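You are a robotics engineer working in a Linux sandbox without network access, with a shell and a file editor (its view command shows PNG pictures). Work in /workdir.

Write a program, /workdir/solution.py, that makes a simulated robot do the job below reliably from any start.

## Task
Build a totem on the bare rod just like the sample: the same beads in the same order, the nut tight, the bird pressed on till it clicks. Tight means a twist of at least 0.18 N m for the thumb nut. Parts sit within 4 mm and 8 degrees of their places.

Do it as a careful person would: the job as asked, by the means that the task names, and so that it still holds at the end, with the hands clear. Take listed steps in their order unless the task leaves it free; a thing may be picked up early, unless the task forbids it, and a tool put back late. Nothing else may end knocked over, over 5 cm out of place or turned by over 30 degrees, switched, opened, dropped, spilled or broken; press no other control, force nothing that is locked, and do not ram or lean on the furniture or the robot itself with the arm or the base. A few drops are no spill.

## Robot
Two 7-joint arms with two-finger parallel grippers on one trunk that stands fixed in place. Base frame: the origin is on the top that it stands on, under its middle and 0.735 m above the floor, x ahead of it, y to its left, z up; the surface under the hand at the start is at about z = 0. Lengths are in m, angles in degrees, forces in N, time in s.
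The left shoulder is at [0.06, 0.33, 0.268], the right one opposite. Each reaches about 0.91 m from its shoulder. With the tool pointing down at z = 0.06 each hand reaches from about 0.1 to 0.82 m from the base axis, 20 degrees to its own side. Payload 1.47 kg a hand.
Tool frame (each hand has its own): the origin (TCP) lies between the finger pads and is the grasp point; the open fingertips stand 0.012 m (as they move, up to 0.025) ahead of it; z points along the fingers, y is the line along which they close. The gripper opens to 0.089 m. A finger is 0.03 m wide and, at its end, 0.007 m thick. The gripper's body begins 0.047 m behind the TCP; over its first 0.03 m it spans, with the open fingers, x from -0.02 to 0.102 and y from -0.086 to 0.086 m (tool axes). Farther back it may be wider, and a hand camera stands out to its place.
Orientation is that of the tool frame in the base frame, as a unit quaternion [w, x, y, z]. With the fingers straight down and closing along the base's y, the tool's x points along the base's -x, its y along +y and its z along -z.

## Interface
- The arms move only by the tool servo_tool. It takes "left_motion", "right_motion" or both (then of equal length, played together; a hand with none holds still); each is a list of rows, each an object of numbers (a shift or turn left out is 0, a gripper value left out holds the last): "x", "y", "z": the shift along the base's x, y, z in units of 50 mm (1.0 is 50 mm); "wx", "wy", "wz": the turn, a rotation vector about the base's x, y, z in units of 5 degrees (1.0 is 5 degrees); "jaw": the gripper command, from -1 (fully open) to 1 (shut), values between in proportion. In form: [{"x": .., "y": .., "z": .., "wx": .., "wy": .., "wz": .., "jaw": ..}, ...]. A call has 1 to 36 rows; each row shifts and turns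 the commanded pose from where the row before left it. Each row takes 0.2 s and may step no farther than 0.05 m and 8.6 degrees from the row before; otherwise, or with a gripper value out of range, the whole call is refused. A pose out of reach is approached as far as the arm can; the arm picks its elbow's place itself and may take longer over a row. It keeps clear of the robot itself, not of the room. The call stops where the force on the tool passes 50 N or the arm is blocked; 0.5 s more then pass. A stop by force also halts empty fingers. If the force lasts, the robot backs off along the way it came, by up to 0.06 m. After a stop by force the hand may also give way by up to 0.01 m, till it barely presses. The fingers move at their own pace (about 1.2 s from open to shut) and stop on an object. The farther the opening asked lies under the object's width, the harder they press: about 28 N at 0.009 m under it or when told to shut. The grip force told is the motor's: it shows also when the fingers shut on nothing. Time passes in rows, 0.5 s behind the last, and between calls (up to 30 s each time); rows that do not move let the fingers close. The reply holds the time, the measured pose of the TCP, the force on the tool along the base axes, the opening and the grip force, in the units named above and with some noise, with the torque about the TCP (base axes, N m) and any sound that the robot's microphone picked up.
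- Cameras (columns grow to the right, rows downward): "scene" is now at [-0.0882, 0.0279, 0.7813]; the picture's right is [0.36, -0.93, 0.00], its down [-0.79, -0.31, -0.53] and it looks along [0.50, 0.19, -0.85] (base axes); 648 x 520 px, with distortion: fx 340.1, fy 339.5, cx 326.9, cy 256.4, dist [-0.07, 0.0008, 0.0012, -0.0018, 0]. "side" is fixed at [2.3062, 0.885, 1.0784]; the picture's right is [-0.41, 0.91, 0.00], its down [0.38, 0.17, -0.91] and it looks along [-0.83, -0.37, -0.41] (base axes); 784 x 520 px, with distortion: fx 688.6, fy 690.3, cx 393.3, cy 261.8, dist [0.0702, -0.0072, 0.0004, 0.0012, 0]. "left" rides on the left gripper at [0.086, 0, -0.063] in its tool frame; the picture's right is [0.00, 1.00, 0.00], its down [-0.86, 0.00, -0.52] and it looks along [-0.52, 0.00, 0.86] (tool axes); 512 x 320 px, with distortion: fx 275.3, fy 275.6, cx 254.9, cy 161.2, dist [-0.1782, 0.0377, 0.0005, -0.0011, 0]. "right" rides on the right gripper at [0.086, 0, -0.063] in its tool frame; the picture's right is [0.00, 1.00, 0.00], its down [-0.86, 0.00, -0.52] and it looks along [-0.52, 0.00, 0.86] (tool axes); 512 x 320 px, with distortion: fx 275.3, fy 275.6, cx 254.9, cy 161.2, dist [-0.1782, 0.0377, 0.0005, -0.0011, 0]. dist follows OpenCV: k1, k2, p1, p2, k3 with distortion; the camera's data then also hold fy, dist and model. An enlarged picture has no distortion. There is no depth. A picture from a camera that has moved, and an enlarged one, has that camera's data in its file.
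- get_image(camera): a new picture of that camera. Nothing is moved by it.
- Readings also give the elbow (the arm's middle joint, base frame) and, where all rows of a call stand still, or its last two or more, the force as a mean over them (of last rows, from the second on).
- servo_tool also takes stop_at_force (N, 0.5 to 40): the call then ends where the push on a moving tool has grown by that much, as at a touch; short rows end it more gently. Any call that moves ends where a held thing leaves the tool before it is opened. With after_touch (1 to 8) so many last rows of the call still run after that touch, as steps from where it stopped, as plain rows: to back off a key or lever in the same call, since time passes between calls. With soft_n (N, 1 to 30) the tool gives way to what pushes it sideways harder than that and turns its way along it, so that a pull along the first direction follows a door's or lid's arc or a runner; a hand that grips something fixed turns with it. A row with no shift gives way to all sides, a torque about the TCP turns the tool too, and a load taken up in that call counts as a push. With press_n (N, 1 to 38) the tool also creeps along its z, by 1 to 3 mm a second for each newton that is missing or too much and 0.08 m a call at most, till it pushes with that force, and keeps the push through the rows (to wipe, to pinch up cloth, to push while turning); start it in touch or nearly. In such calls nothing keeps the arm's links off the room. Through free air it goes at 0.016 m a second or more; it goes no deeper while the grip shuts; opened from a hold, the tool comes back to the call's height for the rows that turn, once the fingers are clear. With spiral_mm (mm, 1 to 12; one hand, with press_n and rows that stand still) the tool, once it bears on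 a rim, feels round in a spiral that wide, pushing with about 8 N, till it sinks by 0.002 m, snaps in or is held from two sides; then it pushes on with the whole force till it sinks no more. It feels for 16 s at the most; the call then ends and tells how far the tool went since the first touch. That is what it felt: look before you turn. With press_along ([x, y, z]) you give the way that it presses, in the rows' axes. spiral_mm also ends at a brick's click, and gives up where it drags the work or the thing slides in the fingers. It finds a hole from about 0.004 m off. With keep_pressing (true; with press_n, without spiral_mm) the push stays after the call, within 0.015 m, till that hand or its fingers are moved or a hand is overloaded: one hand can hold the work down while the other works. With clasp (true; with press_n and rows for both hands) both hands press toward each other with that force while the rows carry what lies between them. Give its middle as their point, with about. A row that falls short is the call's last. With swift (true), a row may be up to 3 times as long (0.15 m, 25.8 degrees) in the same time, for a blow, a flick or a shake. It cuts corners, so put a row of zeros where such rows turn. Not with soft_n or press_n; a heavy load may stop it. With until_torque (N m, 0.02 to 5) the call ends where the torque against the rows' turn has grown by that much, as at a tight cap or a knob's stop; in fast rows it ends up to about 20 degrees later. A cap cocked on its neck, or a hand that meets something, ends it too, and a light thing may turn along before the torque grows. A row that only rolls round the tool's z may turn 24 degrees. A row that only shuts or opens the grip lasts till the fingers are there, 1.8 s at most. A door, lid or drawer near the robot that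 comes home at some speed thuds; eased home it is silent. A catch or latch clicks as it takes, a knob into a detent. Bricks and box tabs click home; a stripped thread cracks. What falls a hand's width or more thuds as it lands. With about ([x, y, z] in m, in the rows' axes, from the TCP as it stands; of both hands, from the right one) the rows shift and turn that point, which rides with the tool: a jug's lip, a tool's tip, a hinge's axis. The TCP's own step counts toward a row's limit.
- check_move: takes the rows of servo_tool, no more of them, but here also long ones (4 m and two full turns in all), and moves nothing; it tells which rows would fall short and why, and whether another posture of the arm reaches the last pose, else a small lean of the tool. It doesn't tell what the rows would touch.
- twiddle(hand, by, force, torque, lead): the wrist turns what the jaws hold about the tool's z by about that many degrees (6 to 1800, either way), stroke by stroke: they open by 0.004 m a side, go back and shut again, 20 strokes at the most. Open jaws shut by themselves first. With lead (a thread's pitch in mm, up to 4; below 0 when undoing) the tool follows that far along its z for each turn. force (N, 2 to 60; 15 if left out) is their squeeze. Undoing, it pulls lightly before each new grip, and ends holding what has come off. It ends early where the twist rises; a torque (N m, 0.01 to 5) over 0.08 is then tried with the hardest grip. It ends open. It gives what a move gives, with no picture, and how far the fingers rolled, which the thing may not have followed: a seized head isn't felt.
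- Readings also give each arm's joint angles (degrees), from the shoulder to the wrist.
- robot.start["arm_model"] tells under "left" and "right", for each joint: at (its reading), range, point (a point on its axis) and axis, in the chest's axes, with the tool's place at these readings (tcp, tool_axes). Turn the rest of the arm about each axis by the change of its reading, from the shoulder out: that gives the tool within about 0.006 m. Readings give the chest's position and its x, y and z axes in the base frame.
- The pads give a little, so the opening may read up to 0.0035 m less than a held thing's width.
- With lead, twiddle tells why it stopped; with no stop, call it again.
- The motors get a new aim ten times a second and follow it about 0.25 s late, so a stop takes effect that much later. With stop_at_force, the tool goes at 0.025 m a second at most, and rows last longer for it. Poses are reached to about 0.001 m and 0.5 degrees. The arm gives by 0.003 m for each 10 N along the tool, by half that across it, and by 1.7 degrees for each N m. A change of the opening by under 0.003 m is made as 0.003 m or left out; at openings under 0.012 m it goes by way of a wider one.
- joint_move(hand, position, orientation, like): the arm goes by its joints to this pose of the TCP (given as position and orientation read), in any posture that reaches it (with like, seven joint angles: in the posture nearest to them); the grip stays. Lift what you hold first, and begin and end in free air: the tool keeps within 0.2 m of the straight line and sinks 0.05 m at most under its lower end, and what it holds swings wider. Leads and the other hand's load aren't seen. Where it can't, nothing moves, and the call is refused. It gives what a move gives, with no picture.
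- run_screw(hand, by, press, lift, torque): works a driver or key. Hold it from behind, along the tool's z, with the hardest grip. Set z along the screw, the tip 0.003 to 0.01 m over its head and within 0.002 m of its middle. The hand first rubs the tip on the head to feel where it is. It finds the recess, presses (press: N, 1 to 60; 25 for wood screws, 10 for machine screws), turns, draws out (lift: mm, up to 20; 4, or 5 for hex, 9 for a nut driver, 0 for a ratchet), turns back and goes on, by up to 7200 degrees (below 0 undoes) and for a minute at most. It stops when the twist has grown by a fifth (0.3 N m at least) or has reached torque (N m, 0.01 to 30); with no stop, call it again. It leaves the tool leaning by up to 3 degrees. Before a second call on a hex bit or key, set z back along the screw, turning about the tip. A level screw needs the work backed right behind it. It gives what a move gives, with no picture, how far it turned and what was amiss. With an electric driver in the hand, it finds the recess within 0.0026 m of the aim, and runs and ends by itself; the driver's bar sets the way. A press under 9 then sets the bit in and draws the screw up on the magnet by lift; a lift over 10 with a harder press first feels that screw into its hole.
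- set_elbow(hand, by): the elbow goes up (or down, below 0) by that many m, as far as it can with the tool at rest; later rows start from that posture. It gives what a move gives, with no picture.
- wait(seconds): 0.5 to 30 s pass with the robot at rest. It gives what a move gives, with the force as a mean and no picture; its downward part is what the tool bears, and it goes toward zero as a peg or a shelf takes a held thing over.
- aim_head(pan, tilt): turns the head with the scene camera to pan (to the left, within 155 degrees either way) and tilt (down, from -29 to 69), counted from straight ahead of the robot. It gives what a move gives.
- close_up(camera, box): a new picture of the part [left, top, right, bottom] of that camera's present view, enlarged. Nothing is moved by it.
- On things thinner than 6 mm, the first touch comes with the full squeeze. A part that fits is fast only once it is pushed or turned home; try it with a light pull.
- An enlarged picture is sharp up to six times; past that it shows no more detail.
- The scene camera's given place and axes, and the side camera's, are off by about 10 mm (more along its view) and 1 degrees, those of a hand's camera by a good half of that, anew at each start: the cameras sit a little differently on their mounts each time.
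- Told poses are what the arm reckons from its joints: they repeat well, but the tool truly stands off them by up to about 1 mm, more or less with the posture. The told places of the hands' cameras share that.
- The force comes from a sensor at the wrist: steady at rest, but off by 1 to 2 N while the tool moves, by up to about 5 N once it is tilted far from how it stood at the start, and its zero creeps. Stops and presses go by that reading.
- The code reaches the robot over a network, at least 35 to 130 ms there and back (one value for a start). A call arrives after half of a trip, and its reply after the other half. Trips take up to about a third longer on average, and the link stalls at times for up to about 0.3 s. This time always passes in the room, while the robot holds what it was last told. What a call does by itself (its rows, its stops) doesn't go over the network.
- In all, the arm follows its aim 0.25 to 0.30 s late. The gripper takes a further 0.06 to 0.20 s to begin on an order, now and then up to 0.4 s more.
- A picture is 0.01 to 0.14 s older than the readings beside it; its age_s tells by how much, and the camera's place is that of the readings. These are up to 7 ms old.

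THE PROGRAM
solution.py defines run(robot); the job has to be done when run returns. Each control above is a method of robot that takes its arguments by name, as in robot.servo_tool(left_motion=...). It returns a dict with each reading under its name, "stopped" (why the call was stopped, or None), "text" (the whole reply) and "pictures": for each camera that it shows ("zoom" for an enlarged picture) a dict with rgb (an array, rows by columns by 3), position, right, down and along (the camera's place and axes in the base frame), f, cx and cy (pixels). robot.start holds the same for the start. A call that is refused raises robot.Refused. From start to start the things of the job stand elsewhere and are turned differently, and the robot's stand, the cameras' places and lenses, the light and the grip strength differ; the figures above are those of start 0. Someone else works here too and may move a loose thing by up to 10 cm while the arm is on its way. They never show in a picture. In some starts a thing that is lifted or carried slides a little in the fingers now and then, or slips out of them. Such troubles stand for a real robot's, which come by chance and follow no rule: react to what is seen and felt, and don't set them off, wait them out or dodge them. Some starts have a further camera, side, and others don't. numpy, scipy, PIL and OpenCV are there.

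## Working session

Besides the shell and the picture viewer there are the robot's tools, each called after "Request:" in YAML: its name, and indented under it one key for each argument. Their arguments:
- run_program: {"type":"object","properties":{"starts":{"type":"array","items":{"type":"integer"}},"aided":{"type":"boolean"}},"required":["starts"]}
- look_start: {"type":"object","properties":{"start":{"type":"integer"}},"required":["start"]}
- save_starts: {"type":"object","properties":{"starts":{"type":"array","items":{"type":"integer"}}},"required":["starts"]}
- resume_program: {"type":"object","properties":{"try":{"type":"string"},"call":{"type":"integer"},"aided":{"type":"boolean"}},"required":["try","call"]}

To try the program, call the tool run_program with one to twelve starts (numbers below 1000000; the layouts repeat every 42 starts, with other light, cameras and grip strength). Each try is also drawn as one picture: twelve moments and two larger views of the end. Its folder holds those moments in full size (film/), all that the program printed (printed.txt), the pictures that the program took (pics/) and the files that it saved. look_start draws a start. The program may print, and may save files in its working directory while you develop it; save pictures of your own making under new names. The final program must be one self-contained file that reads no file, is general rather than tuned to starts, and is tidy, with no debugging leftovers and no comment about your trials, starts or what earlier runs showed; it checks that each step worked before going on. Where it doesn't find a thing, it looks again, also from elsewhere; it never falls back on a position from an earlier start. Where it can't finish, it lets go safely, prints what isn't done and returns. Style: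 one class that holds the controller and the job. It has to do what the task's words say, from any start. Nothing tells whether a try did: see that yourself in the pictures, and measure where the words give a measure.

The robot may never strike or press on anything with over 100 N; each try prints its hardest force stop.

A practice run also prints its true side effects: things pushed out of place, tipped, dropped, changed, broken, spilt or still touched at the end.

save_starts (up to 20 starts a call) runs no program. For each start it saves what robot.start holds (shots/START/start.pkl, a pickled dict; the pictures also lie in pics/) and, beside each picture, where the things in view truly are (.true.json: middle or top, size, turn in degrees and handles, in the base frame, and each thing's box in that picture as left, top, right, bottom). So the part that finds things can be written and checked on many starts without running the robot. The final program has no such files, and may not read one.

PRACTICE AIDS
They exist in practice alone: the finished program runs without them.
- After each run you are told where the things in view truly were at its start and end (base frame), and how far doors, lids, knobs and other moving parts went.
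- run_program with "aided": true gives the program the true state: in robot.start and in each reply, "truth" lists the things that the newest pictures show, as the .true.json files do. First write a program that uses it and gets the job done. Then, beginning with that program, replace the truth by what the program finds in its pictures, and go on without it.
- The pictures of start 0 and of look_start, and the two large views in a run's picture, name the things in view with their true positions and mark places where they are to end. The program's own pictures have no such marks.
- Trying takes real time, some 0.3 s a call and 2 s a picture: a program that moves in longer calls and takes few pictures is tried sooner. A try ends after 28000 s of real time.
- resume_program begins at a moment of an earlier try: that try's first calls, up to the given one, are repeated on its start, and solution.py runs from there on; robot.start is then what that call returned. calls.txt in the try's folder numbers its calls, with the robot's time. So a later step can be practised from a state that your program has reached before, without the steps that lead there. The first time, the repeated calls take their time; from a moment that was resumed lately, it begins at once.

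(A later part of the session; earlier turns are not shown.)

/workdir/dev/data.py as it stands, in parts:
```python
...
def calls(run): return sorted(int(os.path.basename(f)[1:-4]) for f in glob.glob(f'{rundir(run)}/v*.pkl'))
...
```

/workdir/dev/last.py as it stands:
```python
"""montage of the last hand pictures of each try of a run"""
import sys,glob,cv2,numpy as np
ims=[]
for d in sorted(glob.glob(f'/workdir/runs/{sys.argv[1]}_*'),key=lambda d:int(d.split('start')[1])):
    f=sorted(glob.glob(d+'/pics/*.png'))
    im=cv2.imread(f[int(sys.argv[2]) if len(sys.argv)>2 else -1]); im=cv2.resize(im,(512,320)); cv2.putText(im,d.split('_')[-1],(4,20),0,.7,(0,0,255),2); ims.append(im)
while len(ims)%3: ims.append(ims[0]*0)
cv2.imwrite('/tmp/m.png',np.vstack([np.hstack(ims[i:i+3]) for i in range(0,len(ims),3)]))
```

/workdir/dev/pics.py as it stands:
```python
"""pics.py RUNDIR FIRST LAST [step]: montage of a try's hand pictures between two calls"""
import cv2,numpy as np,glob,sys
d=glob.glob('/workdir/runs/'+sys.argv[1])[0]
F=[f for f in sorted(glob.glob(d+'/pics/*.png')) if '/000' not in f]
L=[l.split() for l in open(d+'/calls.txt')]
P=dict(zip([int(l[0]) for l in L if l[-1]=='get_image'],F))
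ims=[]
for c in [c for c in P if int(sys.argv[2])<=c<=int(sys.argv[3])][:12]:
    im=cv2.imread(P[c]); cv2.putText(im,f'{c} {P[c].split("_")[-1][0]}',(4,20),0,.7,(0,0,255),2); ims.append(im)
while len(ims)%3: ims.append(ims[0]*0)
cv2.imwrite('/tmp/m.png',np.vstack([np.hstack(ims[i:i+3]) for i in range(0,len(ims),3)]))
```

Request:
run_program:
  starts: [153,177,178,179,180,182,183,184,185,186,210,211]

```text
start 153: the program ran to its end; ended at 734 s after 400 calls; force stops 0; side effects: none; picture: runs/076_start153/film.png
truly, at the start (base frame, m): totem stand middle [0.459, 0.158, 0.144], turned 147.0 degrees; ball bead middle [0.419, 0.005, 0.02], turned -143.0 degrees; saucer bead middle [0.623, 0.34, 0.009], turned -100.0 degrees; melon bead middle [0.666, 0.114, 0.018], turned -69.0 degrees; drum bead middle [0.271, 0.152, 0.015], turned 71.0 degrees; diamond bead middle [0.198, 0.062, 0.015], turned 7.0 degrees; bell bead middle [0.541, 0.049, 0.017], turned 109.0 degrees; berry bead middle [0.548, 0.263, 0.014], turned -155.0 degrees; thumb nut middle [0.595, 0.202, 0.007], turned 130.0 degrees; bird finial middle [0.353, 0.084, 0.012], turned 137.0 degrees; sample totem middle [0.353, 0.39, 0.163], turned 8.0 degrees; cone bead middle [0.495, -0.014, 0.016], turned 45.0 degrees; barrel bead middle [0.361, -0.021, 0.023], turned 45.0 degrees
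truly, at the end (base frame, m): totem stand middle [0.459, 0.158, 0.144], turned 147.0 degrees; ball bead middle [0.458, 0.158, 0.065], turned -78.0 degrees; saucer bead middle [0.459, 0.158, 0.094], turned -51.0 degrees; melon bead middle [0.459, 0.158, 0.121], turned 3.0 degrees; drum bead middle [0.459, 0.158, 0.154], turned 67.0 degrees; diamond bead middle [0.459, 0.157, 0.184], turned -49.0 degrees; bell bead middle [0.458, 0.158, 0.216], turned 144.0 degrees; berry bead middle [0.458, 0.158, 0.246], turned -171.0 degrees; thumb nut middle [0.459, 0.158, 0.267], turned 81.0 degrees; bird finial middle [0.46, 0.157, 0.303], turned 147.0 degrees; sample totem middle [0.353, 0.39, 0.163], turned 8.0 degrees

start 177: the program ran to its end; ended at 773 s after 407 calls; force stops 0; side effects: none; picture: runs/076_start177/film.png
truly, at the start (base frame, m): totem stand middle [0.485, 0.151, 0.144], turned 39.0 degrees; ball bead middle [0.203, 0.038, 0.02], turned -126.0 degrees; saucer bead middle [0.53, 0.307, 0.009], turned 73.0 degrees; melon bead middle [0.628, 0.058, 0.018], turned -108.0 degrees; drum bead middle [0.344, 0.257, 0.015], turned -52.0 degrees; diamond bead middle [0.363, 0.072, 0.015], turned 36.0 degrees; bell bead middle [0.727, 0.15, 0.017], turned -37.0 degrees; berry bead middle [0.326, 0.174, 0.014], turned -28.0 degrees; thumb nut middle [0.633, 0.193, 0.007], turned -59.0 degrees; bird finial middle [0.629, 0.287, 0.012], turned 54.0 degrees; sample totem middle [0.317, 0.439, 0.163], turned 23.0 degrees; barrel bead middle [0.361, -0.021, 0.023], turned 45.0 degrees; cone bead middle [0.495, -0.014, 0.016], turned 45.0 degrees
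truly, at the end (base frame, m): totem stand middle [0.486, 0.153, 0.144], turned 38.0 degrees; ball bead middle [0.487, 0.152, 0.065], turned -158.0 degrees; saucer bead middle [0.485, 0.152, 0.094], turned 11.0 degrees; melon bead middle [0.486, 0.152, 0.121], turned -43.0 degrees; drum bead middle [0.485, 0.153, 0.154], turned -62.0 degrees; diamond bead middle [0.486, 0.154, 0.184], turned 42.0 degrees; bell bead middle [0.487, 0.153, 0.216], turned 16.0 degrees; berry bead middle [0.486, 0.153, 0.246], turned -67.0 degrees; thumb nut middle [0.486, 0.153, 0.267], turned -39.0 degrees; bird finial middle [0.485, 0.153, 0.303], turned 0.0 degrees; sample totem middle [0.317, 0.439, 0.163], turned 23.0 degrees

start 178: the program ran to its end; ended at 780 s after 434 calls; force stops 0; side effects: none; picture: runs/076_start178/film.png
truly, at the start (base frame, m): totem stand middle [0.46, 0.172, 0.144], turned 46.0 degrees; ball bead middle [0.394, 0.042, 0.02], turned 160.0 degrees; saucer bead middle [0.501, 0.307, 0.009], turned 32.0 degrees; melon bead middle [0.582, 0.063, 0.018], turned -107.0 degrees; drum bead middle [0.284, 0.192, 0.015], turned -119.0 degrees; diamond bead middle [0.243, -0.044, 0.015], turned 110.0 degrees; bell bead middle [0.691, 0.25, 0.017], turned -106.0 degrees; berry bead middle [0.605, 0.165, 0.014], turned -25.0 degrees; bird finial middle [0.35, 0.25, 0.012], turned -137.0 degrees; sample totem middle [0.401, 0.419, 0.163], turned 66.0 degrees; cone bead middle [0.495, -0.014, 0.016], turned 45.0 degrees; barrel bead middle [0.361, -0.021, 0.023], turned 45.0 degrees
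truly, at the end (base frame, m): totem stand middle [0.46, 0.172, 0.144], turned 46.0 degrees; ball bead middle [0.461, 0.171, 0.065], turned 130.0 degrees; saucer bead middle [0.461, 0.173, 0.094], turned -28.0 degrees; melon bead middle [0.46, 0.172, 0.121], turned 19.0 degrees; drum bead middle [0.46, 0.173, 0.154], turned -88.0 degrees; diamond bead middle [0.46, 0.173, 0.184], turned 152.0 degrees; bell bead middle [0.46, 0.173, 0.216], turned -80.0 degrees; berry bead middle [0.46, 0.171, 0.246], turned 19.0 degrees; thumb nut middle [0.46, 0.172, 0.267], turned 28.0 degrees; bird finial middle [0.461, 0.171, 0.303], turned 140.0 degrees; sample totem middle [0.401, 0.419, 0.163], turned 66.0 degrees
The drum: the lift was stopped.

start 179: the program ran to its end; ended at 744 s after 413 calls; force stops 0; side effects: none; picture: runs/076_start179/film.png
truly, at the start (base frame, m): totem stand middle [0.423, 0.144, 0.144], turned -60.0 degrees; ball bead middle [0.366, -0.142, 0.02], turned 41.0 degrees; saucer bead middle [0.554, 0.343, 0.009], turned 92.0 degrees; melon bead middle [0.49, 0.266, 0.018], turned 126.0 degrees; drum bead middle [0.234, 0.129, 0.015], turned -44.0 degrees; diamond bead middle [0.644, 0.24, 0.015], turned 18.0 degrees; bell bead middle [0.638, 0.094, 0.017], turned -28.0 degrees; berry bead middle [0.718, 0.27, 0.014], turned -131.0 degrees; thumb nut middle [0.311, 0.24, 0.007], turned 17.0 degrees; bird finial middle [0.457, -0.086, 0.012], turned -138.0 degrees; cone bead middle [0.495, -0.014, 0.016], turned 45.0 degrees; sample totem middle [0.415, 0.409, 0.163], turned 28.0 degrees; barrel bead middle [0.361, -0.021, 0.023], turned 45.0 degrees
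truly, at the end (base frame, m): totem stand middle [0.422, 0.144, 0.144], turned -60.0 degrees; ball bead middle [0.423, 0.144, 0.065], turned 111.0 degrees; saucer bead middle [0.422, 0.143, 0.094], turned 0.0 degrees; melon bead middle [0.422, 0.144, 0.121], turned -46.0 degrees; drum bead middle [0.423, 0.144, 0.154], turned -103.0 degrees; diamond bead middle [0.423, 0.143, 0.184], turned 8.0 degrees; bell bead middle [0.422, 0.143, 0.216], turned -35.0 degrees; berry bead middle [0.423, 0.143, 0.246], turned -147.0 degrees; thumb nut middle [0.422, 0.144, 0.267], turned -140.0 degrees; bird finial middle [0.423, 0.143, 0.303], turned 159.0 degrees; sample totem middle [0.415, 0.409, 0.163], turned 28.0 degrees

start 180: the program ran to its end; ended at 742 s after 396 calls; force stops 0; side effects: none; picture: runs/076_start180/film.png
truly, at the start (base frame, m): totem stand middle [0.462, 0.175, 0.144], turned -139.0 degrees; ball bead middle [0.364, -0.179, 0.02], turned -121.0 degrees; saucer bead middle [0.638, 0.333, 0.009], turned -121.0 degrees; melon bead middle [0.661, 0.121, 0.018], turned -158.0 degrees; drum bead middle [0.347, 0.095, 0.015], turned -139.0 degrees; diamond bead middle [0.495, 0.355, 0.015], turned -150.0 degrees; bell bead middle [0.723, 0.198, 0.017], turned -29.0 degrees; berry bead middle [0.578, 0.29, 0.014], turned -35.0 degrees; thumb nut middle [0.388, 0.281, 0.007], turned 144.0 degrees; bird finial middle [0.487, -0.112, 0.012], turned -67.0 degrees; sample totem middle [0.32, 0.411, 0.163], turned 74.0 degrees; cone bead middle [0.495, -0.014, 0.016], turned 45.0 degrees; barrel bead middle [0.361, -0.021, 0.023], turned 45.0 degrees
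truly, at the end (base frame, m): totem stand middle [0.462, 0.175, 0.144], turned -139.0 degrees; ball bead middle [0.461, 0.176, 0.065], turned -121.0 degrees; saucer bead middle [0.462, 0.175, 0.094], turned -82.0 degrees; melon bead middle [0.461, 0.176, 0.121], turned -111.0 degrees; drum bead middle [0.463, 0.175, 0.154], turned -131.0 degrees; diamond bead middle [0.461, 0.175, 0.184], turned 134.0 degrees; bell bead middle [0.462, 0.176, 0.216], turned 12.0 degrees; berry bead middle [0.461, 0.176, 0.246], turned -33.0 degrees; thumb nut middle [0.462, 0.175, 0.267], turned 16.0 degrees; bird finial middle [0.463, 0.175, 0.303], turned 161.0 degrees; sample totem middle [0.32, 0.411, 0.163], turned 74.0 degrees

start 182: the program ran to its end; ended at 829 s after 446 calls; force stops 0; side effects: none; picture: runs/076_start182/film.png
truly, at the start (base frame, m): totem stand middle [0.427, 0.195, 0.144], turned 11.0 degrees; ball bead middle [0.413, 0.317, 0.02], turned -17.0 degrees; saucer bead middle [0.44, 0.489, 0.009], turned 64.0 degrees; melon bead middle [0.566, 0.235, 0.018], turned 14.0 degrees; drum bead middle [0.464, -0.029, 0.015], turned 172.0 degrees; diamond bead middle [0.235, 0.183, 0.015], turned -166.0 degrees; bell bead middle [0.616, 0.416, 0.017], turned 36.0 degrees; berry bead middle [0.344, 0.4, 0.014], turned -156.0 degrees; thumb nut middle [0.42, 0.389, 0.007], turned -52.0 degrees; bird finial middle [0.504, 0.385, 0.012], turned 1.0 degrees; barrel bead middle [0.47, 0.04, 0.023], turned 90.0 degrees; sample totem middle [0.207, 0.437, 0.163], turned 101.0 degrees; cone bead middle [0.56, 0.14, 0.016], turned 90.0 degrees
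truly, at the end (base frame, m): totem stand middle [0.427, 0.195, 0.144], turned 11.0 degrees; ball bead middle [0.428, 0.195, 0.065], turned -12.0 degrees; saucer bead middle [0.427, 0.194, 0.094], turned 67.0 degrees; melon bead middle [0.428, 0.195, 0.121], turned 52.0 degrees; drum bead middle [0.427, 0.196, 0.154], turned 52.0 degrees; diamond bead middle [0.427, 0.196, 0.184], turned -65.0 degrees; bell bead middle [0.427, 0.196, 0.216], turned 56.0 degrees; berry bead middle [0.426, 0.196, 0.246], turned 69.0 degrees; thumb nut middle [0.427, 0.195, 0.267], turned -144.0 degrees; bird finial middle [0.426, 0.195, 0.303], turned 0.0 degrees; sample totem middle [0.207, 0.437, 0.163], turned 101.0 degrees
The drum: it slid to the fingertips.

start 183: the program ran to its end; ended at 734 s after 399 calls; force stops 0; side effects: none; picture: runs/076_start183/film.png
truly, at the start (base frame, m): totem stand middle [0.445, 0.262, 0.144], turned 138.0 degrees; ball bead middle [0.596, 0.09, 0.02], turned -126.0 degrees; saucer bead middle [0.631, 0.363, 0.009], turned -138.0 degrees; melon bead middle [0.79, 0.302, 0.018], turned -45.0 degrees; drum bead middle [0.351, 0.059, 0.015], turned 107.0 degrees; diamond bead middle [0.506, 0.124, 0.015], turned 67.0 degrees; bell bead middle [0.702, 0.199, 0.017], turned 78.0 degrees; berry bead middle [0.503, 0.363, 0.014], turned 80.0 degrees; thumb nut middle [0.408, 0.136, 0.007], turned 0.0 degrees; bird finial middle [0.768, 0.135, 0.013], turned -147.0 degrees; sample totem middle [0.323, 0.418, 0.163], turned 77.0 degrees; barrel bead middle [0.396, 0.014, 0.023], turned 45.0 degrees; cone bead middle [0.53, 0.021, 0.016], turned 45.0 degrees
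truly, at the end (base frame, m): totem stand middle [0.445, 0.263, 0.144], turned 138.0 degrees; ball bead middle [0.444, 0.262, 0.065], turned -71.0 degrees; saucer bead middle [0.444, 0.262, 0.094], turned -116.0 degrees; melon bead middle [0.445, 0.263, 0.121], turned 30.0 degrees; drum bead middle [0.445, 0.263, 0.154], turned 47.0 degrees; diamond bead middle [0.445, 0.264, 0.184], turned -3.0 degrees; bell bead middle [0.445, 0.263, 0.216], turned 152.0 degrees; berry bead middle [0.445, 0.263, 0.246], turned -109.0 degrees; thumb nut middle [0.445, 0.263, 0.267], turned -43.0 degrees; bird finial middle [0.444, 0.263, 0.303], turned -23.0 degrees; sample totem middle [0.323, 0.418, 0.163], turned 77.0 degrees

start 184: the program ran to its end; ended at 790 s after 423 calls; force stops 0; side effects: none; picture: runs/076_start184/film.png
truly, at the start (base frame, m): totem stand middle [0.497, 0.157, 0.144], turned 47.0 degrees; ball bead middle [0.205, 0.148, 0.02], turned -70.0 degrees; saucer bead middle [0.644, 0.283, 0.009], turned 180.0 degrees; melon bead middle [0.53, 0.375, 0.018], turned -126.0 degrees; drum bead middle [0.397, 0.081, 0.015], turned -102.0 degrees; diamond bead middle [0.324, 0.26, 0.015], turned 28.0 degrees; bell bead middle [0.658, 0.126, 0.017], turned -43.0 degrees; berry bead middle [0.55, 0.263, 0.014], turned -108.0 degrees; thumb nut middle [0.432, -0.16, 0.007], turned -46.0 degrees; bird finial middle [0.304, 0.107, 0.012], turned 74.0 degrees; sample totem middle [0.391, 0.404, 0.163], turned 40.0 degrees; barrel bead middle [0.361, -0.021, 0.023], turned 45.0 degrees; cone bead middle [0.495, -0.014, 0.016], turned 45.0 degrees
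truly, at the end (base frame, m): totem stand middle [0.497, 0.157, 0.144], turned 47.0 degrees; ball bead middle [0.497, 0.156, 0.065], turned 51.0 degrees; saucer bead middle [0.497, 0.158, 0.094], turned -105.0 degrees; melon bead middle [0.497, 0.157, 0.121], turned 98.0 degrees; drum bead middle [0.497, 0.156, 0.154], turned -63.0 degrees; diamond bead middle [0.497, 0.157, 0.184], turned 92.0 degrees; bell bead middle [0.497, 0.157, 0.216], turned 7.0 degrees; berry bead middle [0.497, 0.156, 0.246], turned 176.0 degrees; thumb nut middle [0.497, 0.157, 0.267], turned -73.0 degrees; bird finial middle [0.497, 0.156, 0.303], turned 121.0 degrees; sample totem middle [0.391, 0.404, 0.163], turned 40.0 degrees
The diamond: the lift was stopped.

start 185: the program ran to its end; ended at 767 s after 415 calls; force stops 0; side effects: none; picture: runs/076_start185/film.png
truly, at the start (base frame, m): totem stand middle [0.339, 0.075, 0.144], turned -94.0 degrees; ball bead middle [0.56, -0.05, 0.02], turned 34.0 degrees; saucer bead middle [0.468, 0.342, 0.009], turned -106.0 degrees; melon bead middle [0.373, 0.351, 0.018], turned -166.0 degrees; drum bead middle [0.483, 0.075, 0.015], turned -53.0 degrees; diamond bead middle [0.526, -0.149, 0.015], turned -164.0 degrees; bell bead middle [0.549, 0.247, 0.017], turned -178.0 degrees; berry bead middle [0.38, -0.064, 0.014], turned -56.0 degrees; thumb nut middle [0.456, 0.246, 0.007], turned 4.0 degrees; bird finial middle [0.562, 0.169, 0.012], turned -30.0 degrees; barrel bead middle [0.47, -0.06, 0.023], turned 90.0 degrees; cone bead middle [0.56, 0.04, 0.016], turned 90.0 degrees; sample totem middle [0.162, 0.187, 0.163], turned 111.0 degrees
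truly, at the end (base frame, m): totem stand middle [0.339, 0.075, 0.144], turned -94.0 degrees; ball bead middle [0.34, 0.075, 0.065], turned 143.0 degrees; saucer bead middle [0.339, 0.076, 0.094], turned -132.0 degrees; melon bead middle [0.34, 0.075, 0.121], turned 149.0 degrees; drum bead middle [0.339, 0.075, 0.154], turned -15.0 degrees; diamond bead middle [0.339, 0.076, 0.184], turned 18.0 degrees; bell bead middle [0.339, 0.075, 0.216], turned 137.0 degrees; berry bead middle [0.338, 0.075, 0.246], turned -38.0 degrees; thumb nut middle [0.339, 0.075, 0.267], turned -53.0 degrees; bird finial middle [0.338, 0.075, 0.303], turned -19.0 degrees
The melon: it moved, or something is in the way.

start 186: the program ran to its end; ended at 411 s after 274 calls; force stops 0; side effects: totem blue diamond on the floor; picture: runs/076_start186/film.png
truly, at the start (base frame, m): totem stand middle [0.388, 0.073, 0.144], turned 46.0 degrees; ball bead middle [0.313, -0.219, 0.02], turned -94.0 degrees; saucer bead middle [0.444, 0.193, 0.009], turned -76.0 degrees; melon bead middle [0.543, 0.119, 0.018], turned 153.0 degrees; drum bead middle [0.239, 0.017, 0.015], turned 57.0 degrees; diamond bead middle [0.513, 0.037, 0.015], turned -59.0 degrees; bell bead middle [0.654, 0.21, 0.017], turned 99.0 degrees; berry bead middle [0.582, 0.175, 0.014], turned -134.0 degrees; thumb nut middle [0.53, -0.056, 0.007], turned 16.0 degrees; bird finial middle [0.268, 0.147, 0.012], turned -54.0 degrees; sample totem middle [0.403, 0.355, 0.163], turned 16.0 degrees; cone bead middle [0.424, -0.085, 0.016], turned 45.0 degrees; barrel bead middle [0.29, -0.092, 0.023], turned 45.0 degrees
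truly, at the end (base frame, m): totem stand middle [0.388, 0.073, 0.144], turned 46.0 degrees; ball bead middle [0.388, 0.074, 0.065], turned -115.0 degrees; saucer bead middle [0.389, 0.073, 0.094], turned -89.0 degrees; melon bead middle [0.387, 0.073, 0.121], turned -23.0 degrees; drum bead middle [0.389, 0.073, 0.154], turned 68.0 degrees; diamond bead middle [1.172, -0.982, -0.715], turned -108.0 degrees; bell bead middle [0.654, 0.21, 0.017], turned 99.0 degrees; berry bead middle [0.582, 0.175, 0.014], turned -134.0 degrees; thumb nut middle [0.53, -0.056, 0.007], turned 16.0 degrees; bird finial middle [0.268, 0.147, 0.012], turned -54.0 degrees
The diamond: stopped (left hand): the held thing left the tool; the commanded pose is now the measured one.
The totem is not finished: the diamond is nowhere to be seen. Not done: diamond, bell, berry, nut, bird.

start 210: the program ran to its end; ended at 762 s after 412 calls; force stops 0; side effects: none; picture: runs/076_start210/film.png
truly, at the start (base frame, m): totem stand middle [0.339, 0.158, 0.144], turned -91.0 degrees; ball bead middle [0.47, 0.013, 0.02], turned 29.0 degrees; saucer bead middle [0.477, 0.2, 0.009], turned 7.0 degrees; melon bead middle [0.387, 0.281, 0.018], turned 13.0 degrees; drum bead middle [0.248, -0.004, 0.015], turned -17.0 degrees; diamond bead middle [0.472, 0.111, 0.015], turned -104.0 degrees; bell bead middle [0.552, 0.381, 0.017], turned 34.0 degrees; berry bead middle [0.381, 0.002, 0.014], turned -138.0 degrees; thumb nut middle [0.226, 0.185, 0.007], turned -20.0 degrees; bird finial middle [0.576, 0.155, 0.012], turned 113.0 degrees; sample totem middle [0.105, 0.196, 0.163], turned 91.0 degrees; barrel bead middle [0.47, -0.06, 0.023], turned 90.0 degrees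; cone bead middle [0.56, 0.04, 0.016], turned 90.0 degrees
truly, at the end (base frame, m): totem stand middle [0.339, 0.158, 0.144], turned -91.0 degrees; ball bead middle [0.338, 0.158, 0.065], turned 4.0 degrees; saucer bead middle [0.338, 0.158, 0.094], turned 74.0 degrees; melon bead middle [0.339, 0.159, 0.121], turned -145.0 degrees; drum bead middle [0.339, 0.157, 0.154], turned 28.0 degrees; diamond bead middle [0.34, 0.158, 0.184], turned -123.0 degrees; bell bead middle [0.338, 0.157, 0.216], turned -12.0 degrees; berry bead middle [0.339, 0.159, 0.246], turned -149.0 degrees; thumb nut middle [0.339, 0.158, 0.267], turned -136.0 degrees; bird finial middle [0.338, 0.159, 0.303], turned -59.0 degrees
The berry: it moved, or something is in the way.

start 211: the program ran to its end; ended at 1183 s after 719 calls; force stops 0; side effects: none; picture: runs/076_start211/film.png
truly, at the start (base frame, m): totem stand middle [0.335, 0.339, 0.144], turned 99.0 degrees; ball bead middle [0.47, 0.385, 0.02], turned 126.0 degrees; saucer bead middle [0.377, 0.473, 0.009], turned 20.0 degrees; melon bead middle [0.509, 0.498, 0.018], turned -72.0 degrees; drum bead middle [0.186, 0.327, 0.015], turned -78.0 degrees; diamond bead middle [0.291, 0.175, 0.015], turned 96.0 degrees; bell bead middle [0.489, 0.577, 0.017], turned 14.0 degrees; berry bead middle [0.252, 0.481, 0.014], turned 25.0 degrees; thumb nut middle [0.444, 0.173, 0.007], turned 83.0 degrees; bird finial middle [0.176, 0.477, 0.012], turned 98.0 degrees; sample totem middle [0.048, 0.491, 0.163], turned 125.0 degrees
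truly, at the end (base frame, m): totem stand middle [0.335, 0.339, 0.144], turned 99.0 degrees; ball bead middle [0.335, 0.338, 0.065], turned -160.0 degrees; saucer bead middle [0.335, 0.339, 0.094], turned 6.0 degrees; melon bead middle [0.334, 0.339, 0.121], turned -68.0 degrees; drum bead middle [0.334, 0.339, 0.154], turned -68.0 degrees; diamond bead middle [0.335, 0.338, 0.184], turned 124.0 degrees; bell bead middle [0.334, 0.339, 0.216], turned 38.0 degrees; berry bead middle [0.335, 0.339, 0.246], turned -71.0 degrees; thumb nut middle [0.335, 0.339, 0.267], turned -33.0 degrees; bird finial middle [0.334, 0.339, 0.303], turned 20.0 degrees; sample totem middle [0.048, 0.491, 0.163], turned 125.0 degrees
The ball: it moved, or something is in the way.
The drum: it moved, or something is in the way.
The drum: it moved, or something is in the way.
The drum: it moved, or something is in the way.
The drum: it moved, or something is in the way.
The drum: it moved, or something is in the way.
The drum: it moved, or something is in the way.
```

```bash
cd /workdir/dev; python - <<'E'
for d in ('076_start211','076_start186'):
    L=[l.split() for l in open(f'/workdir/runs/{d}/calls.txt')]
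    print(d,' '.join(l[0]+':'+{'servo_tool':'s','joint_move':'j','get_image':'IMG','wait':'w','twiddle':'t'}[l[-1]]+('@'+l[1] if l[-1]=='get_image' else '') for l in L[130:330]))
E
python last.py 076; cp /tmp/m.png /tmp/last076.png; python pics.py 076_start211 170 260; cp /tmp/m.png /tmp/a.png;  python pics.py 076_start186 165 230
```

```text
076_start211 131:j 132:IMG@201.7 133:s 134:IMG@203.0 135:s 136:s 137:s 138:s 139:s 140:s 141:s 142:s 143:s 144:s 145:s 146:s 147:s 148:s 149:IMG@227.0 150:s 151:j 152:j 153:IMG@231.9 154:s 155:s 156:IMG@235.7 157:s 158:s 159:IMG@239.3 160:s 161:IMG@241.0 162:j 163:j 164:IMG@244.4 165:s 166:IMG@245.8 167:s 168:s 169:s 170:s 171:s 172:s 173:s 174:s 175:s 176:s 177:s 178:s 179:s 180:s 181:s 182:s 183:s 184:IMG@272.2 185:s 186:j 187:j 188:j 189:j 190:j 191:j 192:j 193:j 194:j 195:j 196:s 197:j 198:j 199:j 200:s 201:j 202:j 203:j 204:j 205:j 206:IMG@307.3 207:s 208:s 209:IMG@309.2 210:s 211:j 212:j 213:j 214:j 215:j 216:j 217:j 218:j 219:j 220:j 221:j 222:j 223:IMG@326.4 224:j 225:IMG@328.5 226:s 227:j 228:j 229:j 230:j 231:j 232:j 233:j 234:j 235:j 236:j 237:j 238:j 239:s 240:j 241:j 242:j 243:j 244:s 245:j 246:j 247:j 248:j 249:j 250:IMG@367.5 251:s 252:s 253:IMG@369.3 254:s 255:j 256:j 257:j 258:j 259:j 260:j 261:j 262:j 263:j 264:j 265:IMG@384.2 266:j 267:IMG@386.4 268:s 269:j 270:j 271:j 272:j 273:j 274:j 275:j 276:j 277:j 278:j 279:j 280:s 281:j 282:j 283:j 284:j 285:j 286:j 287:IMG@414.1 288:s 289:s 290:IMG@415.9 291:s 292:j 293:j 294:j 295:j 296:j 297:j 298:j 299:j 300:j 301:j 302:j 303:j 304:j 305:IMG@436.0 306:j 307:IMG@438.4 308:s 309:s 310:s 311:j 312:j 313:j 314:j 315:j 316:j 317:j 318:j 319:j 320:j 321:j 322:j 323:j 324:j 325:j 326:IMG@470.0 327:s 328:s 329:IMG@472.5 330:s
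076_start186 131:s 132:s 133:s 134:s 135:s 136:s 137:s 138:s 139:IMG@213.6 140:s 141:j 142:j 143:IMG@220.2 144:s 145:s 146:IMG@224.9 147:s 148:s 149:IMG@228.6 150:s 151:IMG@230.5 152:j 153:j 154:IMG@237.2 155:s 156:IMG@238.7 157:s 158:s 159:s 160:s 161:s 162:s 163:s 164:s 165:s 166:s 167:s 168:s 169:s 170:s 171:s 172:s 173:s 174:s 175:s 176:s 177:s 178:s 179:s 180:s 181:s 182:IMG@280.0 183:s 184:j 185:j 186:j 187:IMG@287.1 188:s 189:s 190:IMG@290.9 191:s 192:s 193:IMG@294.6 194:s 195:IMG@296.1 196:j 197:j 198:IMG@300.2 199:s 200:IMG@301.6 201:s 202:s 203:s 204:s 205:s 206:s 207:s 208:s 209:s 210:s 211:s 212:s 213:s 214:s 215:s 216:s 217:s 218:s 219:s 220:IMG@329.4 221:s 222:j 223:j 224:j 225:IMG@336.8 226:s 227:s 228:IMG@340.7 229:s 230:s 231:IMG@344.4 232:s 233:IMG@346.0 234:j 235:w 236:j 237:IMG@352.4 238:j 239:IMG@355.4 240:j 241:IMG@357.1 242:j 243:IMG@360.8 244:j 245:j 246:IMG@363.8 247:j 248:j 249:IMG@370.5 250:j 251:j 252:IMG@374.1 253:j 254:j 255:IMG@377.5 256:j 257:j 258:j 259:j 260:j 261:IMG@387.6 262:j 263:IMG@389.9 264:j 265:IMG@392.1 266:j 267:IMG@395.8 268:j 269:IMG@398.7 270:j 271:IMG@403.1 272:j 273:j 274:j
```

View /tmp/a.png

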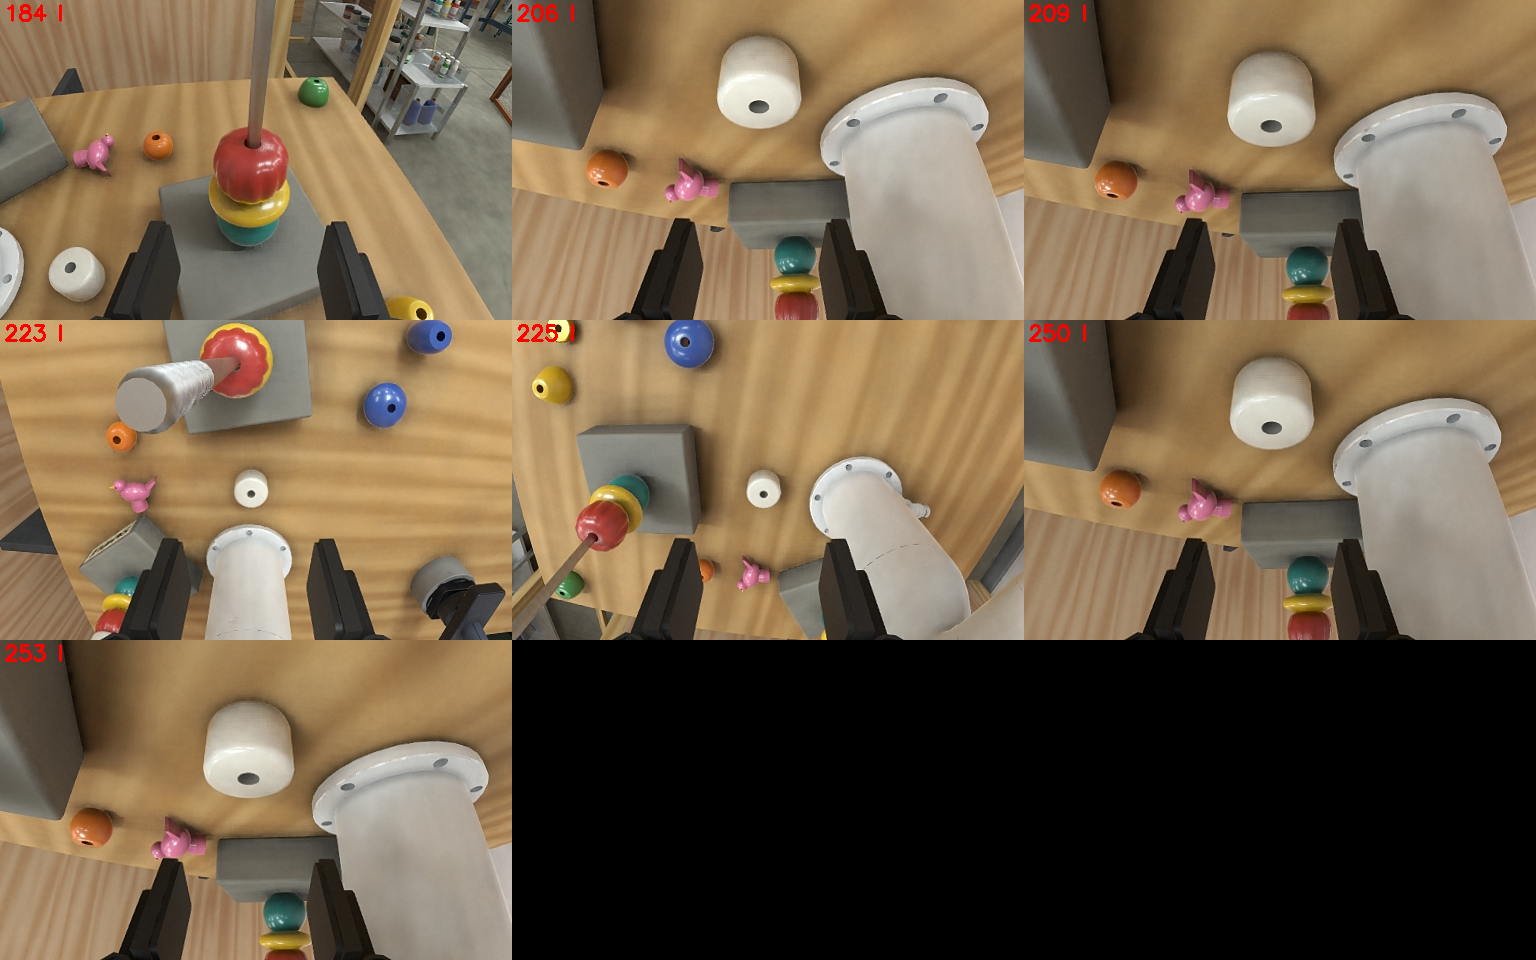

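View /tmp/m.png

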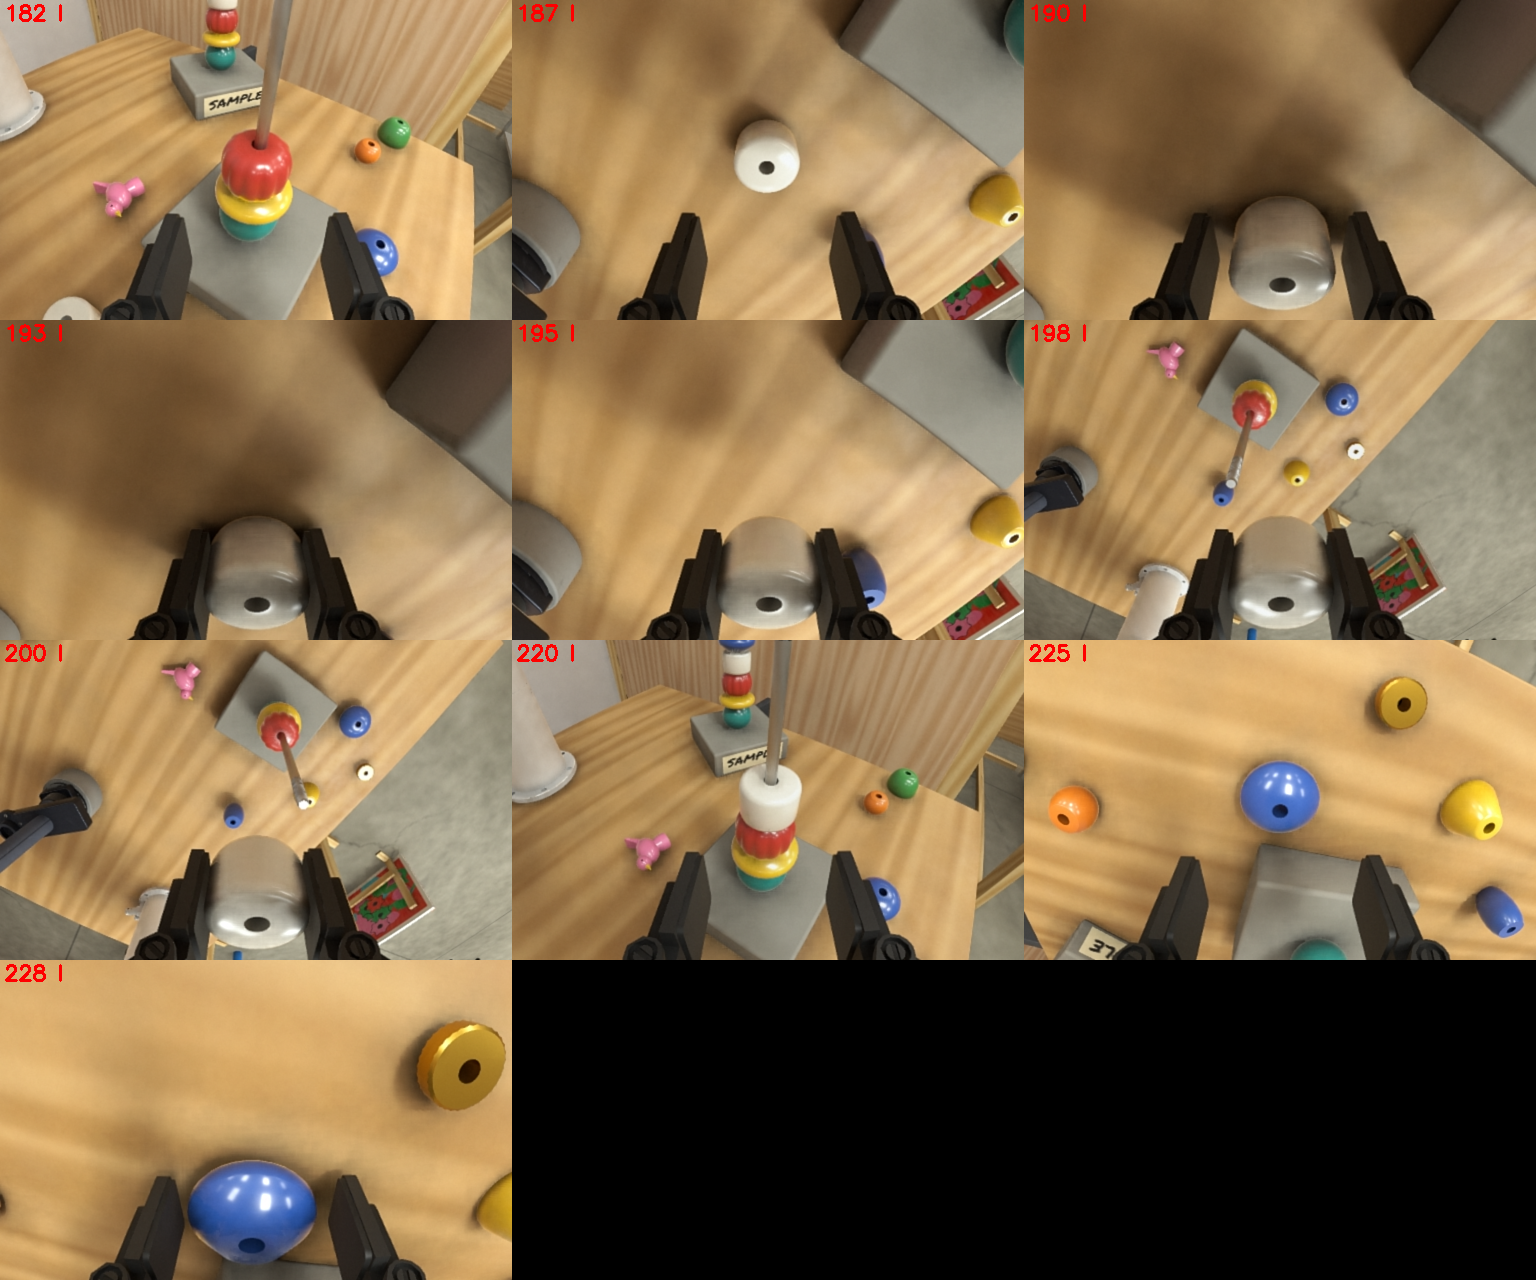

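```bash
cd /workdir/dev; python pics.py 076_start186 228 243; cp /tmp/m.png /tmp/b.png; python pics.py 076_start211 320 520; ls -d ../runs/*start{1,43,127,169}; for d in ../runs/07*_start{1,43,127,169} ../runs/06*_start{1,43,127,169}; do [ -d $d ] && { echo == $d; cat $d/printed.txt; [ -f $d/log.txt ] && sed -n '/CKPT drum/,/CKPT diamond/p' $d/log.txt | cut -c1-220 | head -30; }; done
```

```text
../runs/032_start1
../runs/034_start1
../runs/037_start1
../runs/040_start1
../runs/041_start1
../runs/042_start1
../runs/058_start127
../runs/064_start127
../runs/065_start127
../runs/066_start127
../runs/067_start169
== ../runs/064_start127
The ball: the lift was stopped.
The saucer: it moved, or something is in the way.
The totem is not finished: enough. Not done: drum, diamond, bell, berry, nut, bird.
[188 290] ==== CKPT drum cpu 38
[189 293]    servo l [0.3168, 0.2549, 0.1485] F [-0.9, 0.6, -1.1] T [0.14, -0.07, -0.19] o 0.0508 0.0  
[190 296]    servo l [0.3168, 0.2549, 0.1485] F [-1.0, 0.5, -1.2] T [0.15, -0.08, -0.2] o 0.0508 0.0  
[191 300]    joint l [0.2898, -0.0241, 0.1459] F [-0.5, 0.5, -0.1] T [-0.09, -0.07, -0.02] o 0.0508 0.1  
[192 301]    joint l [0.3295, -0.2134, 0.3764] F [0.3, -0.6, 0.0] T [0.01, 0.13, -0.01] o 0.0508 0.1  
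[193 302]    joint l [0.3697, -0.2128, 0.3875] F [0.2, 0.4, 0.3] T [0.02, 0.11, 0.01] o 0.0508 0.0  
[194 304]    joint l [0.413, -0.1871, 0.3773] F [0.2, 0.3, 0.2] T [0.0, 0.12, 0.0] o 0.0508 0.1  
[195 305]    joint l [0.4409, -0.1423, 0.3442] F [0.4, 0.5, 0.5] T [0.01, 0.14, -0.05] o 0.0508 0.0  
[196 306]    joint l [0.4401, -0.0861, 0.2955] F [0.5, 0.8, 0.7] T [-0.02, 0.14, -0.06] o 0.0508 0.0  
[197 307]    joint l [0.4031, -0.0264, 0.2452] F [-0.1, 0.4, 0.2] T [-0.04, 0.05, -0.01] o 0.0508 0.0  
[198 308]    joint l [0.3379, 0.0333, 0.2121] F [0.4, 0.2, 0.2] T [-0.03, 0.06, -0.01] o 0.0508 0.1  
[199 310]    joint l [0.2755, 0.1874, 0.1223] F [0.1, 0.1, 0.4] T [-0.04, 0.01, -0.01] o 0.0508 0.0  
[200 312]    joint l [0.1846, 0.3283, 0.1112] F [-0.8, 0.0, -0.4] T [0.04, -0.08, -0.07] o 0.0508 0.1  
[200 312] TIGHT drum [ -51.   37.   96.  157.  140.  -71. -154.]
[200 312] approach drum left tilt 30 cpu 6
[202 313]    servo l [0.1848, 0.3286, 0.081] F [-0.7, -0.1, -0.2] T [0.02, -0.07, -0.06] o 0.0508 0.1  
[203 315]    servo l [0.1845, 0.3291, 0.0317] F [-0.7, -0.1, -0.3] T [0.02, -0.08, -0.07] o 0.0508 0.1  
[204 315]   confirm drum 204 True 0.47 err [-1.4  3.2  0.1] tilt 0
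[205 317]    servo l [0.1847, 0.329, 0.0319] F [-0.6, -0.1, 0.2] T [0.01, -0.08, -0.07] o 0.0407 27.3  
[206 319]    servo l [0.1847, 0.329, 0.0319] F [-0.7, 0.1, -0.2] T [0.01, -0.09, -0.06] o 0.0407 17.8  
[208 320]    servo l [0.1851, 0.3292, 0.1118] F [-0.5, 0.3, -0.8] T [-0.02, -0.05, -0.05] o 0.0407 17.3  
[209 320]   load 209 0.48 slide 0.1 turn 3.8 o 0.0407 17.3 err [-1.2  4.   0.1] tilt 0
[209 320] ==== CKPT thread cpu 44
[210 338]    joint l [0.2766, 0.2474, 0.1281] F [-0.4, 0.2, -0.6] T [-0.04, -0.08, -0.04] o 0.0407 17.4  
[211 340]    joint l [0.346, 0.217, 0.1124] F [-0.1, 0.0, -0.2] T [-0.04, -0.02, -0.01] o 0.0407 17.2  
[212 341]    joint l [0.4167, 0.1906, 0.1143] F [-0.2, 0.2, 0.1] T [-0.06, -0.01, -0.03] o 0.0407 17.0  
[213 342]    joint l [0.4828, 0.1716, 0.1315] F [0.5, 0.7, 0.2] T [-0.09, 0.11, -0.07] o 0.0407 17.0  
[214 343]    joint l [0.5373, 0.1565, 0.1606] F [1.0, -1.7, -1.1] T [0.05, 0.1, 0.05] o 0.0407 17.5  
[215 344]    joint l [0.5768, 0.1481, 0.1953] F [0.2, 0.3, 0.4] T [0.0, 0.14, -0.04] o 0.0407 17.0  
[216 345]    joint l [0.5991, 0.1449, 0.2307] F [0.2, 0.6, -0.3] T [-0.06, 0.09, -0.05] o 0.0407 17.0  
== ../runs/065_start127
t: 352.5
left_position: [0.2101, 0.5899, 0.4198]
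left_orientation: [-0.001, 0.866, 0.499, 0.0]
left_wrist_force: [-0.7, 0.0, 0.2]
left_ft_torque: [-0.02, -0.1, 0.0]
left_opening: 0.0605
left_grasp_force: 0.0
left_joint angles: [65.4, 40.6, -148.7, 112.6, 20.3, 102.6, -25.3]
left_elbow: [0.15, 0.199, 0.5199]
right_position: [0.1853, 0.3273, 0.1036]
right_orientation: [-0.13, 0.837, -0.482, -0.224]
right_wrist_force: [-1.4, 0.3, 0.2]
right_ft_torque: [-0.05, -0.18, -0.06]
right_opening: 0.0569
right_grasp_force: 0.0
right_joint angles: [42.8, 41.4, 37.9, 99.5, -2.4, 25.8, 130.7]
right_elbow: [0.203, -0.1541, 0.4611]
right hand out of reach, approached as far as the arm can: row 1 (row 1: the arm would meet the robot's body; short by 0.022 m and 0.0 degrees)
right joints allow a turn about the tool's z of: [20.0, 0.0]
chest position: [-0.0001, -0.0, 0.2679]
chest axes: [[1.0, 0.0, 0.0], [0.0, 1.0, 0.0], [0.0, 0.0, 1.0]]
t: 354.1
left_position: [0.2101, 0.5899, 0.4198]
left_orientation: [-0.001, 0.866, 0.499, 0.0]
left_wrist_force: [-0.5, 0.0, 0.2]
left_mean force: [-0.67, -0.03, 0.19]
left_ft_torque: [-0.02, -0.07, 0.01]
left_opening: 0.0605
left_grasp_force: 0.0
left_joint angles: [65.4, 40.6, -148.7, 112.6, 20.3, 102.6, -25.3]
left_elbow: [0.15, 0.199, 0.5199]
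right_position: [0.1853, 0.3273, 0.1035]
right_orientation: [-0.13, 0.837, -0.482, -0.224]
right_wrist_force: [-1.3, 0.1, 0.1]
right_mean force: [-1.34, 0.17, 0.21]
right_ft_torque: [-0.02, -0.18, -0.06]
right_opening: 0.0569
right_grasp_force: 0.0
right_joint angles: [42.8, 41.4, 37.9, 99.5, -2.4, 25.8, 130.7]
right_elbow: [0.2032, -0.154, 0.46]
left joints allow a turn about the tool's z of: [170.0, -70.0]
right joints allow a turn about the tool's z of: [20.0, 0.0]
chest position: [-0.0001, -0.0, 0.2679]
chest axes: [[1.0, 0.0, 0.0], [0.0, 1.0, 0.0], [0.0, 0.0, 1.0]]
every row is in reach
== ../runs/066_start127
The saucer: the lift was stopped.
The melon: it lies elsewhere now.
The melon: the lift was stopped.
The drum: the lift was stopped.
The drum: no hand could get around it.
The nut: the lift was stopped.
The nut: it slid to the fingertips.
The bird: the lift was stopped.
The bird: it moved, or something is in the way.
[210 323] ==== CKPT drum cpu 39
[222 340] REFUSED joint_move it found no way there; nothing moved
[224 341] REFUSED joint_move it found no way there; nothing moved
[227 346] REFUSED joint_move it found no way there; nothing moved
[229 347] REFUSED joint_move it found no way there; nothing moved
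[231 349] REFUSED joint_move it found no way there; nothing moved
[232 349] REFUSED joint_move it found no way there; nothing moved
[234 350] REFUSED joint_move it found no way there; nothing moved
[240 362] TIGHT drum [ -50.   37.   96.  157.  140.  -71. -154.]
[240 362] approach drum left tilt 30 cpu 7
[244 365]   confirm drum 244 True 0.46 err [-1.   2.   0.1] tilt 0
[248 370]    servo l [0.1859, 0.3281, 0.112] F [-0.5, -0.1, -0.6] T [0.05, -0.04, -0.07] o 0.036 0.1 stopped in row 3 (left hand): the held thing left the tool; the commanded pose is now the measured one 
[248 370] TROUBLE the lift was stopped
[248 370]   lift [ 0.  0. 80.] inland 136 -> 136
[249 373] ==== CKPT search cpu 46
[261 386]   on_rod drum 261 False 0.09 [-0.  -0.4 -0.3]
[263 388]   on_rod drum 263 False 0.06 [-0.4  0.4  0.4]
[263 388]   confirm bell 263 True 0.48 err [-2.  -1.5 -0.1] tilt 0
[263 388] FOUND drum (array([0.2214, 0.3595, 0.0203]), array([ 0.6605,  0.7508, -0.007 ]), np.float64(0.79), 'err [-0.6  0.5 -0.7] tilt 90')
[263 388] ==== CKPT nudge cpu 49
[263 388] NUDGE drum [0.2214 0.3595 0.0203]
[264 391]    servo l [0.197, 0.2576, 0.2538] F [-0.1, 0.3, 0.2] T [-0.06, -0.01, 0.0] o 0.0 22.0  
[265 394]    joint l [0.2493, 0.3908, 0.3603] F [-0.1, 0.5, 0.0] T [-0.09, 0.0, 0.0] o 0.0 22.0  
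[266 395]    joint l [0.2102, 0.5903, 0.4202] F [-0.7, 0.0, 0.0] T [-0.02, -0.1, 0.0] o 0.0 22.4  
[267 397]    servo r [0.1848, -0.5464, 0.4206] F [0.0, 0.0, 0.1] T [-0.01, 0.0, 0.01] o 0.0 22.8  
[268 401]    joint r [0.0466, -0.5779, 0.639] F [1.0, -0.7, -0.5] T [0.03, 0.13, -0.06] o 0.0 22.5  
[269 402]    joint r [-0.0602, -0.4161, 0.826] F [0.4, -0.7, -0.4] T [0.0, 0.06, -0.07] o 0.0 22.8  
[270 404]    joint r [0.0257, -0.1727, 0.9221] F [-0.6, -0.6, -0.6] T [-0.04, 0.1, 0.0] o 0.0 22.6  
[271 407]    joint r [0.0466, 0.0259, 0.9306] F [-2.1, 0.1, -0.7] T [0.03, 0.18, -0.01] o 0.0 22.8  
[272 408]    joint r [0.2134, 0.1626, 0.9025] F [-1.6, 0.9, -0.9] T [0.14, 0.14, -0.09] o 0.0 22.6  
== ../runs/067_start169
The nut: it moved, or something is in the way.ls: cannot access '../runs/*start43': No such file or directory
```

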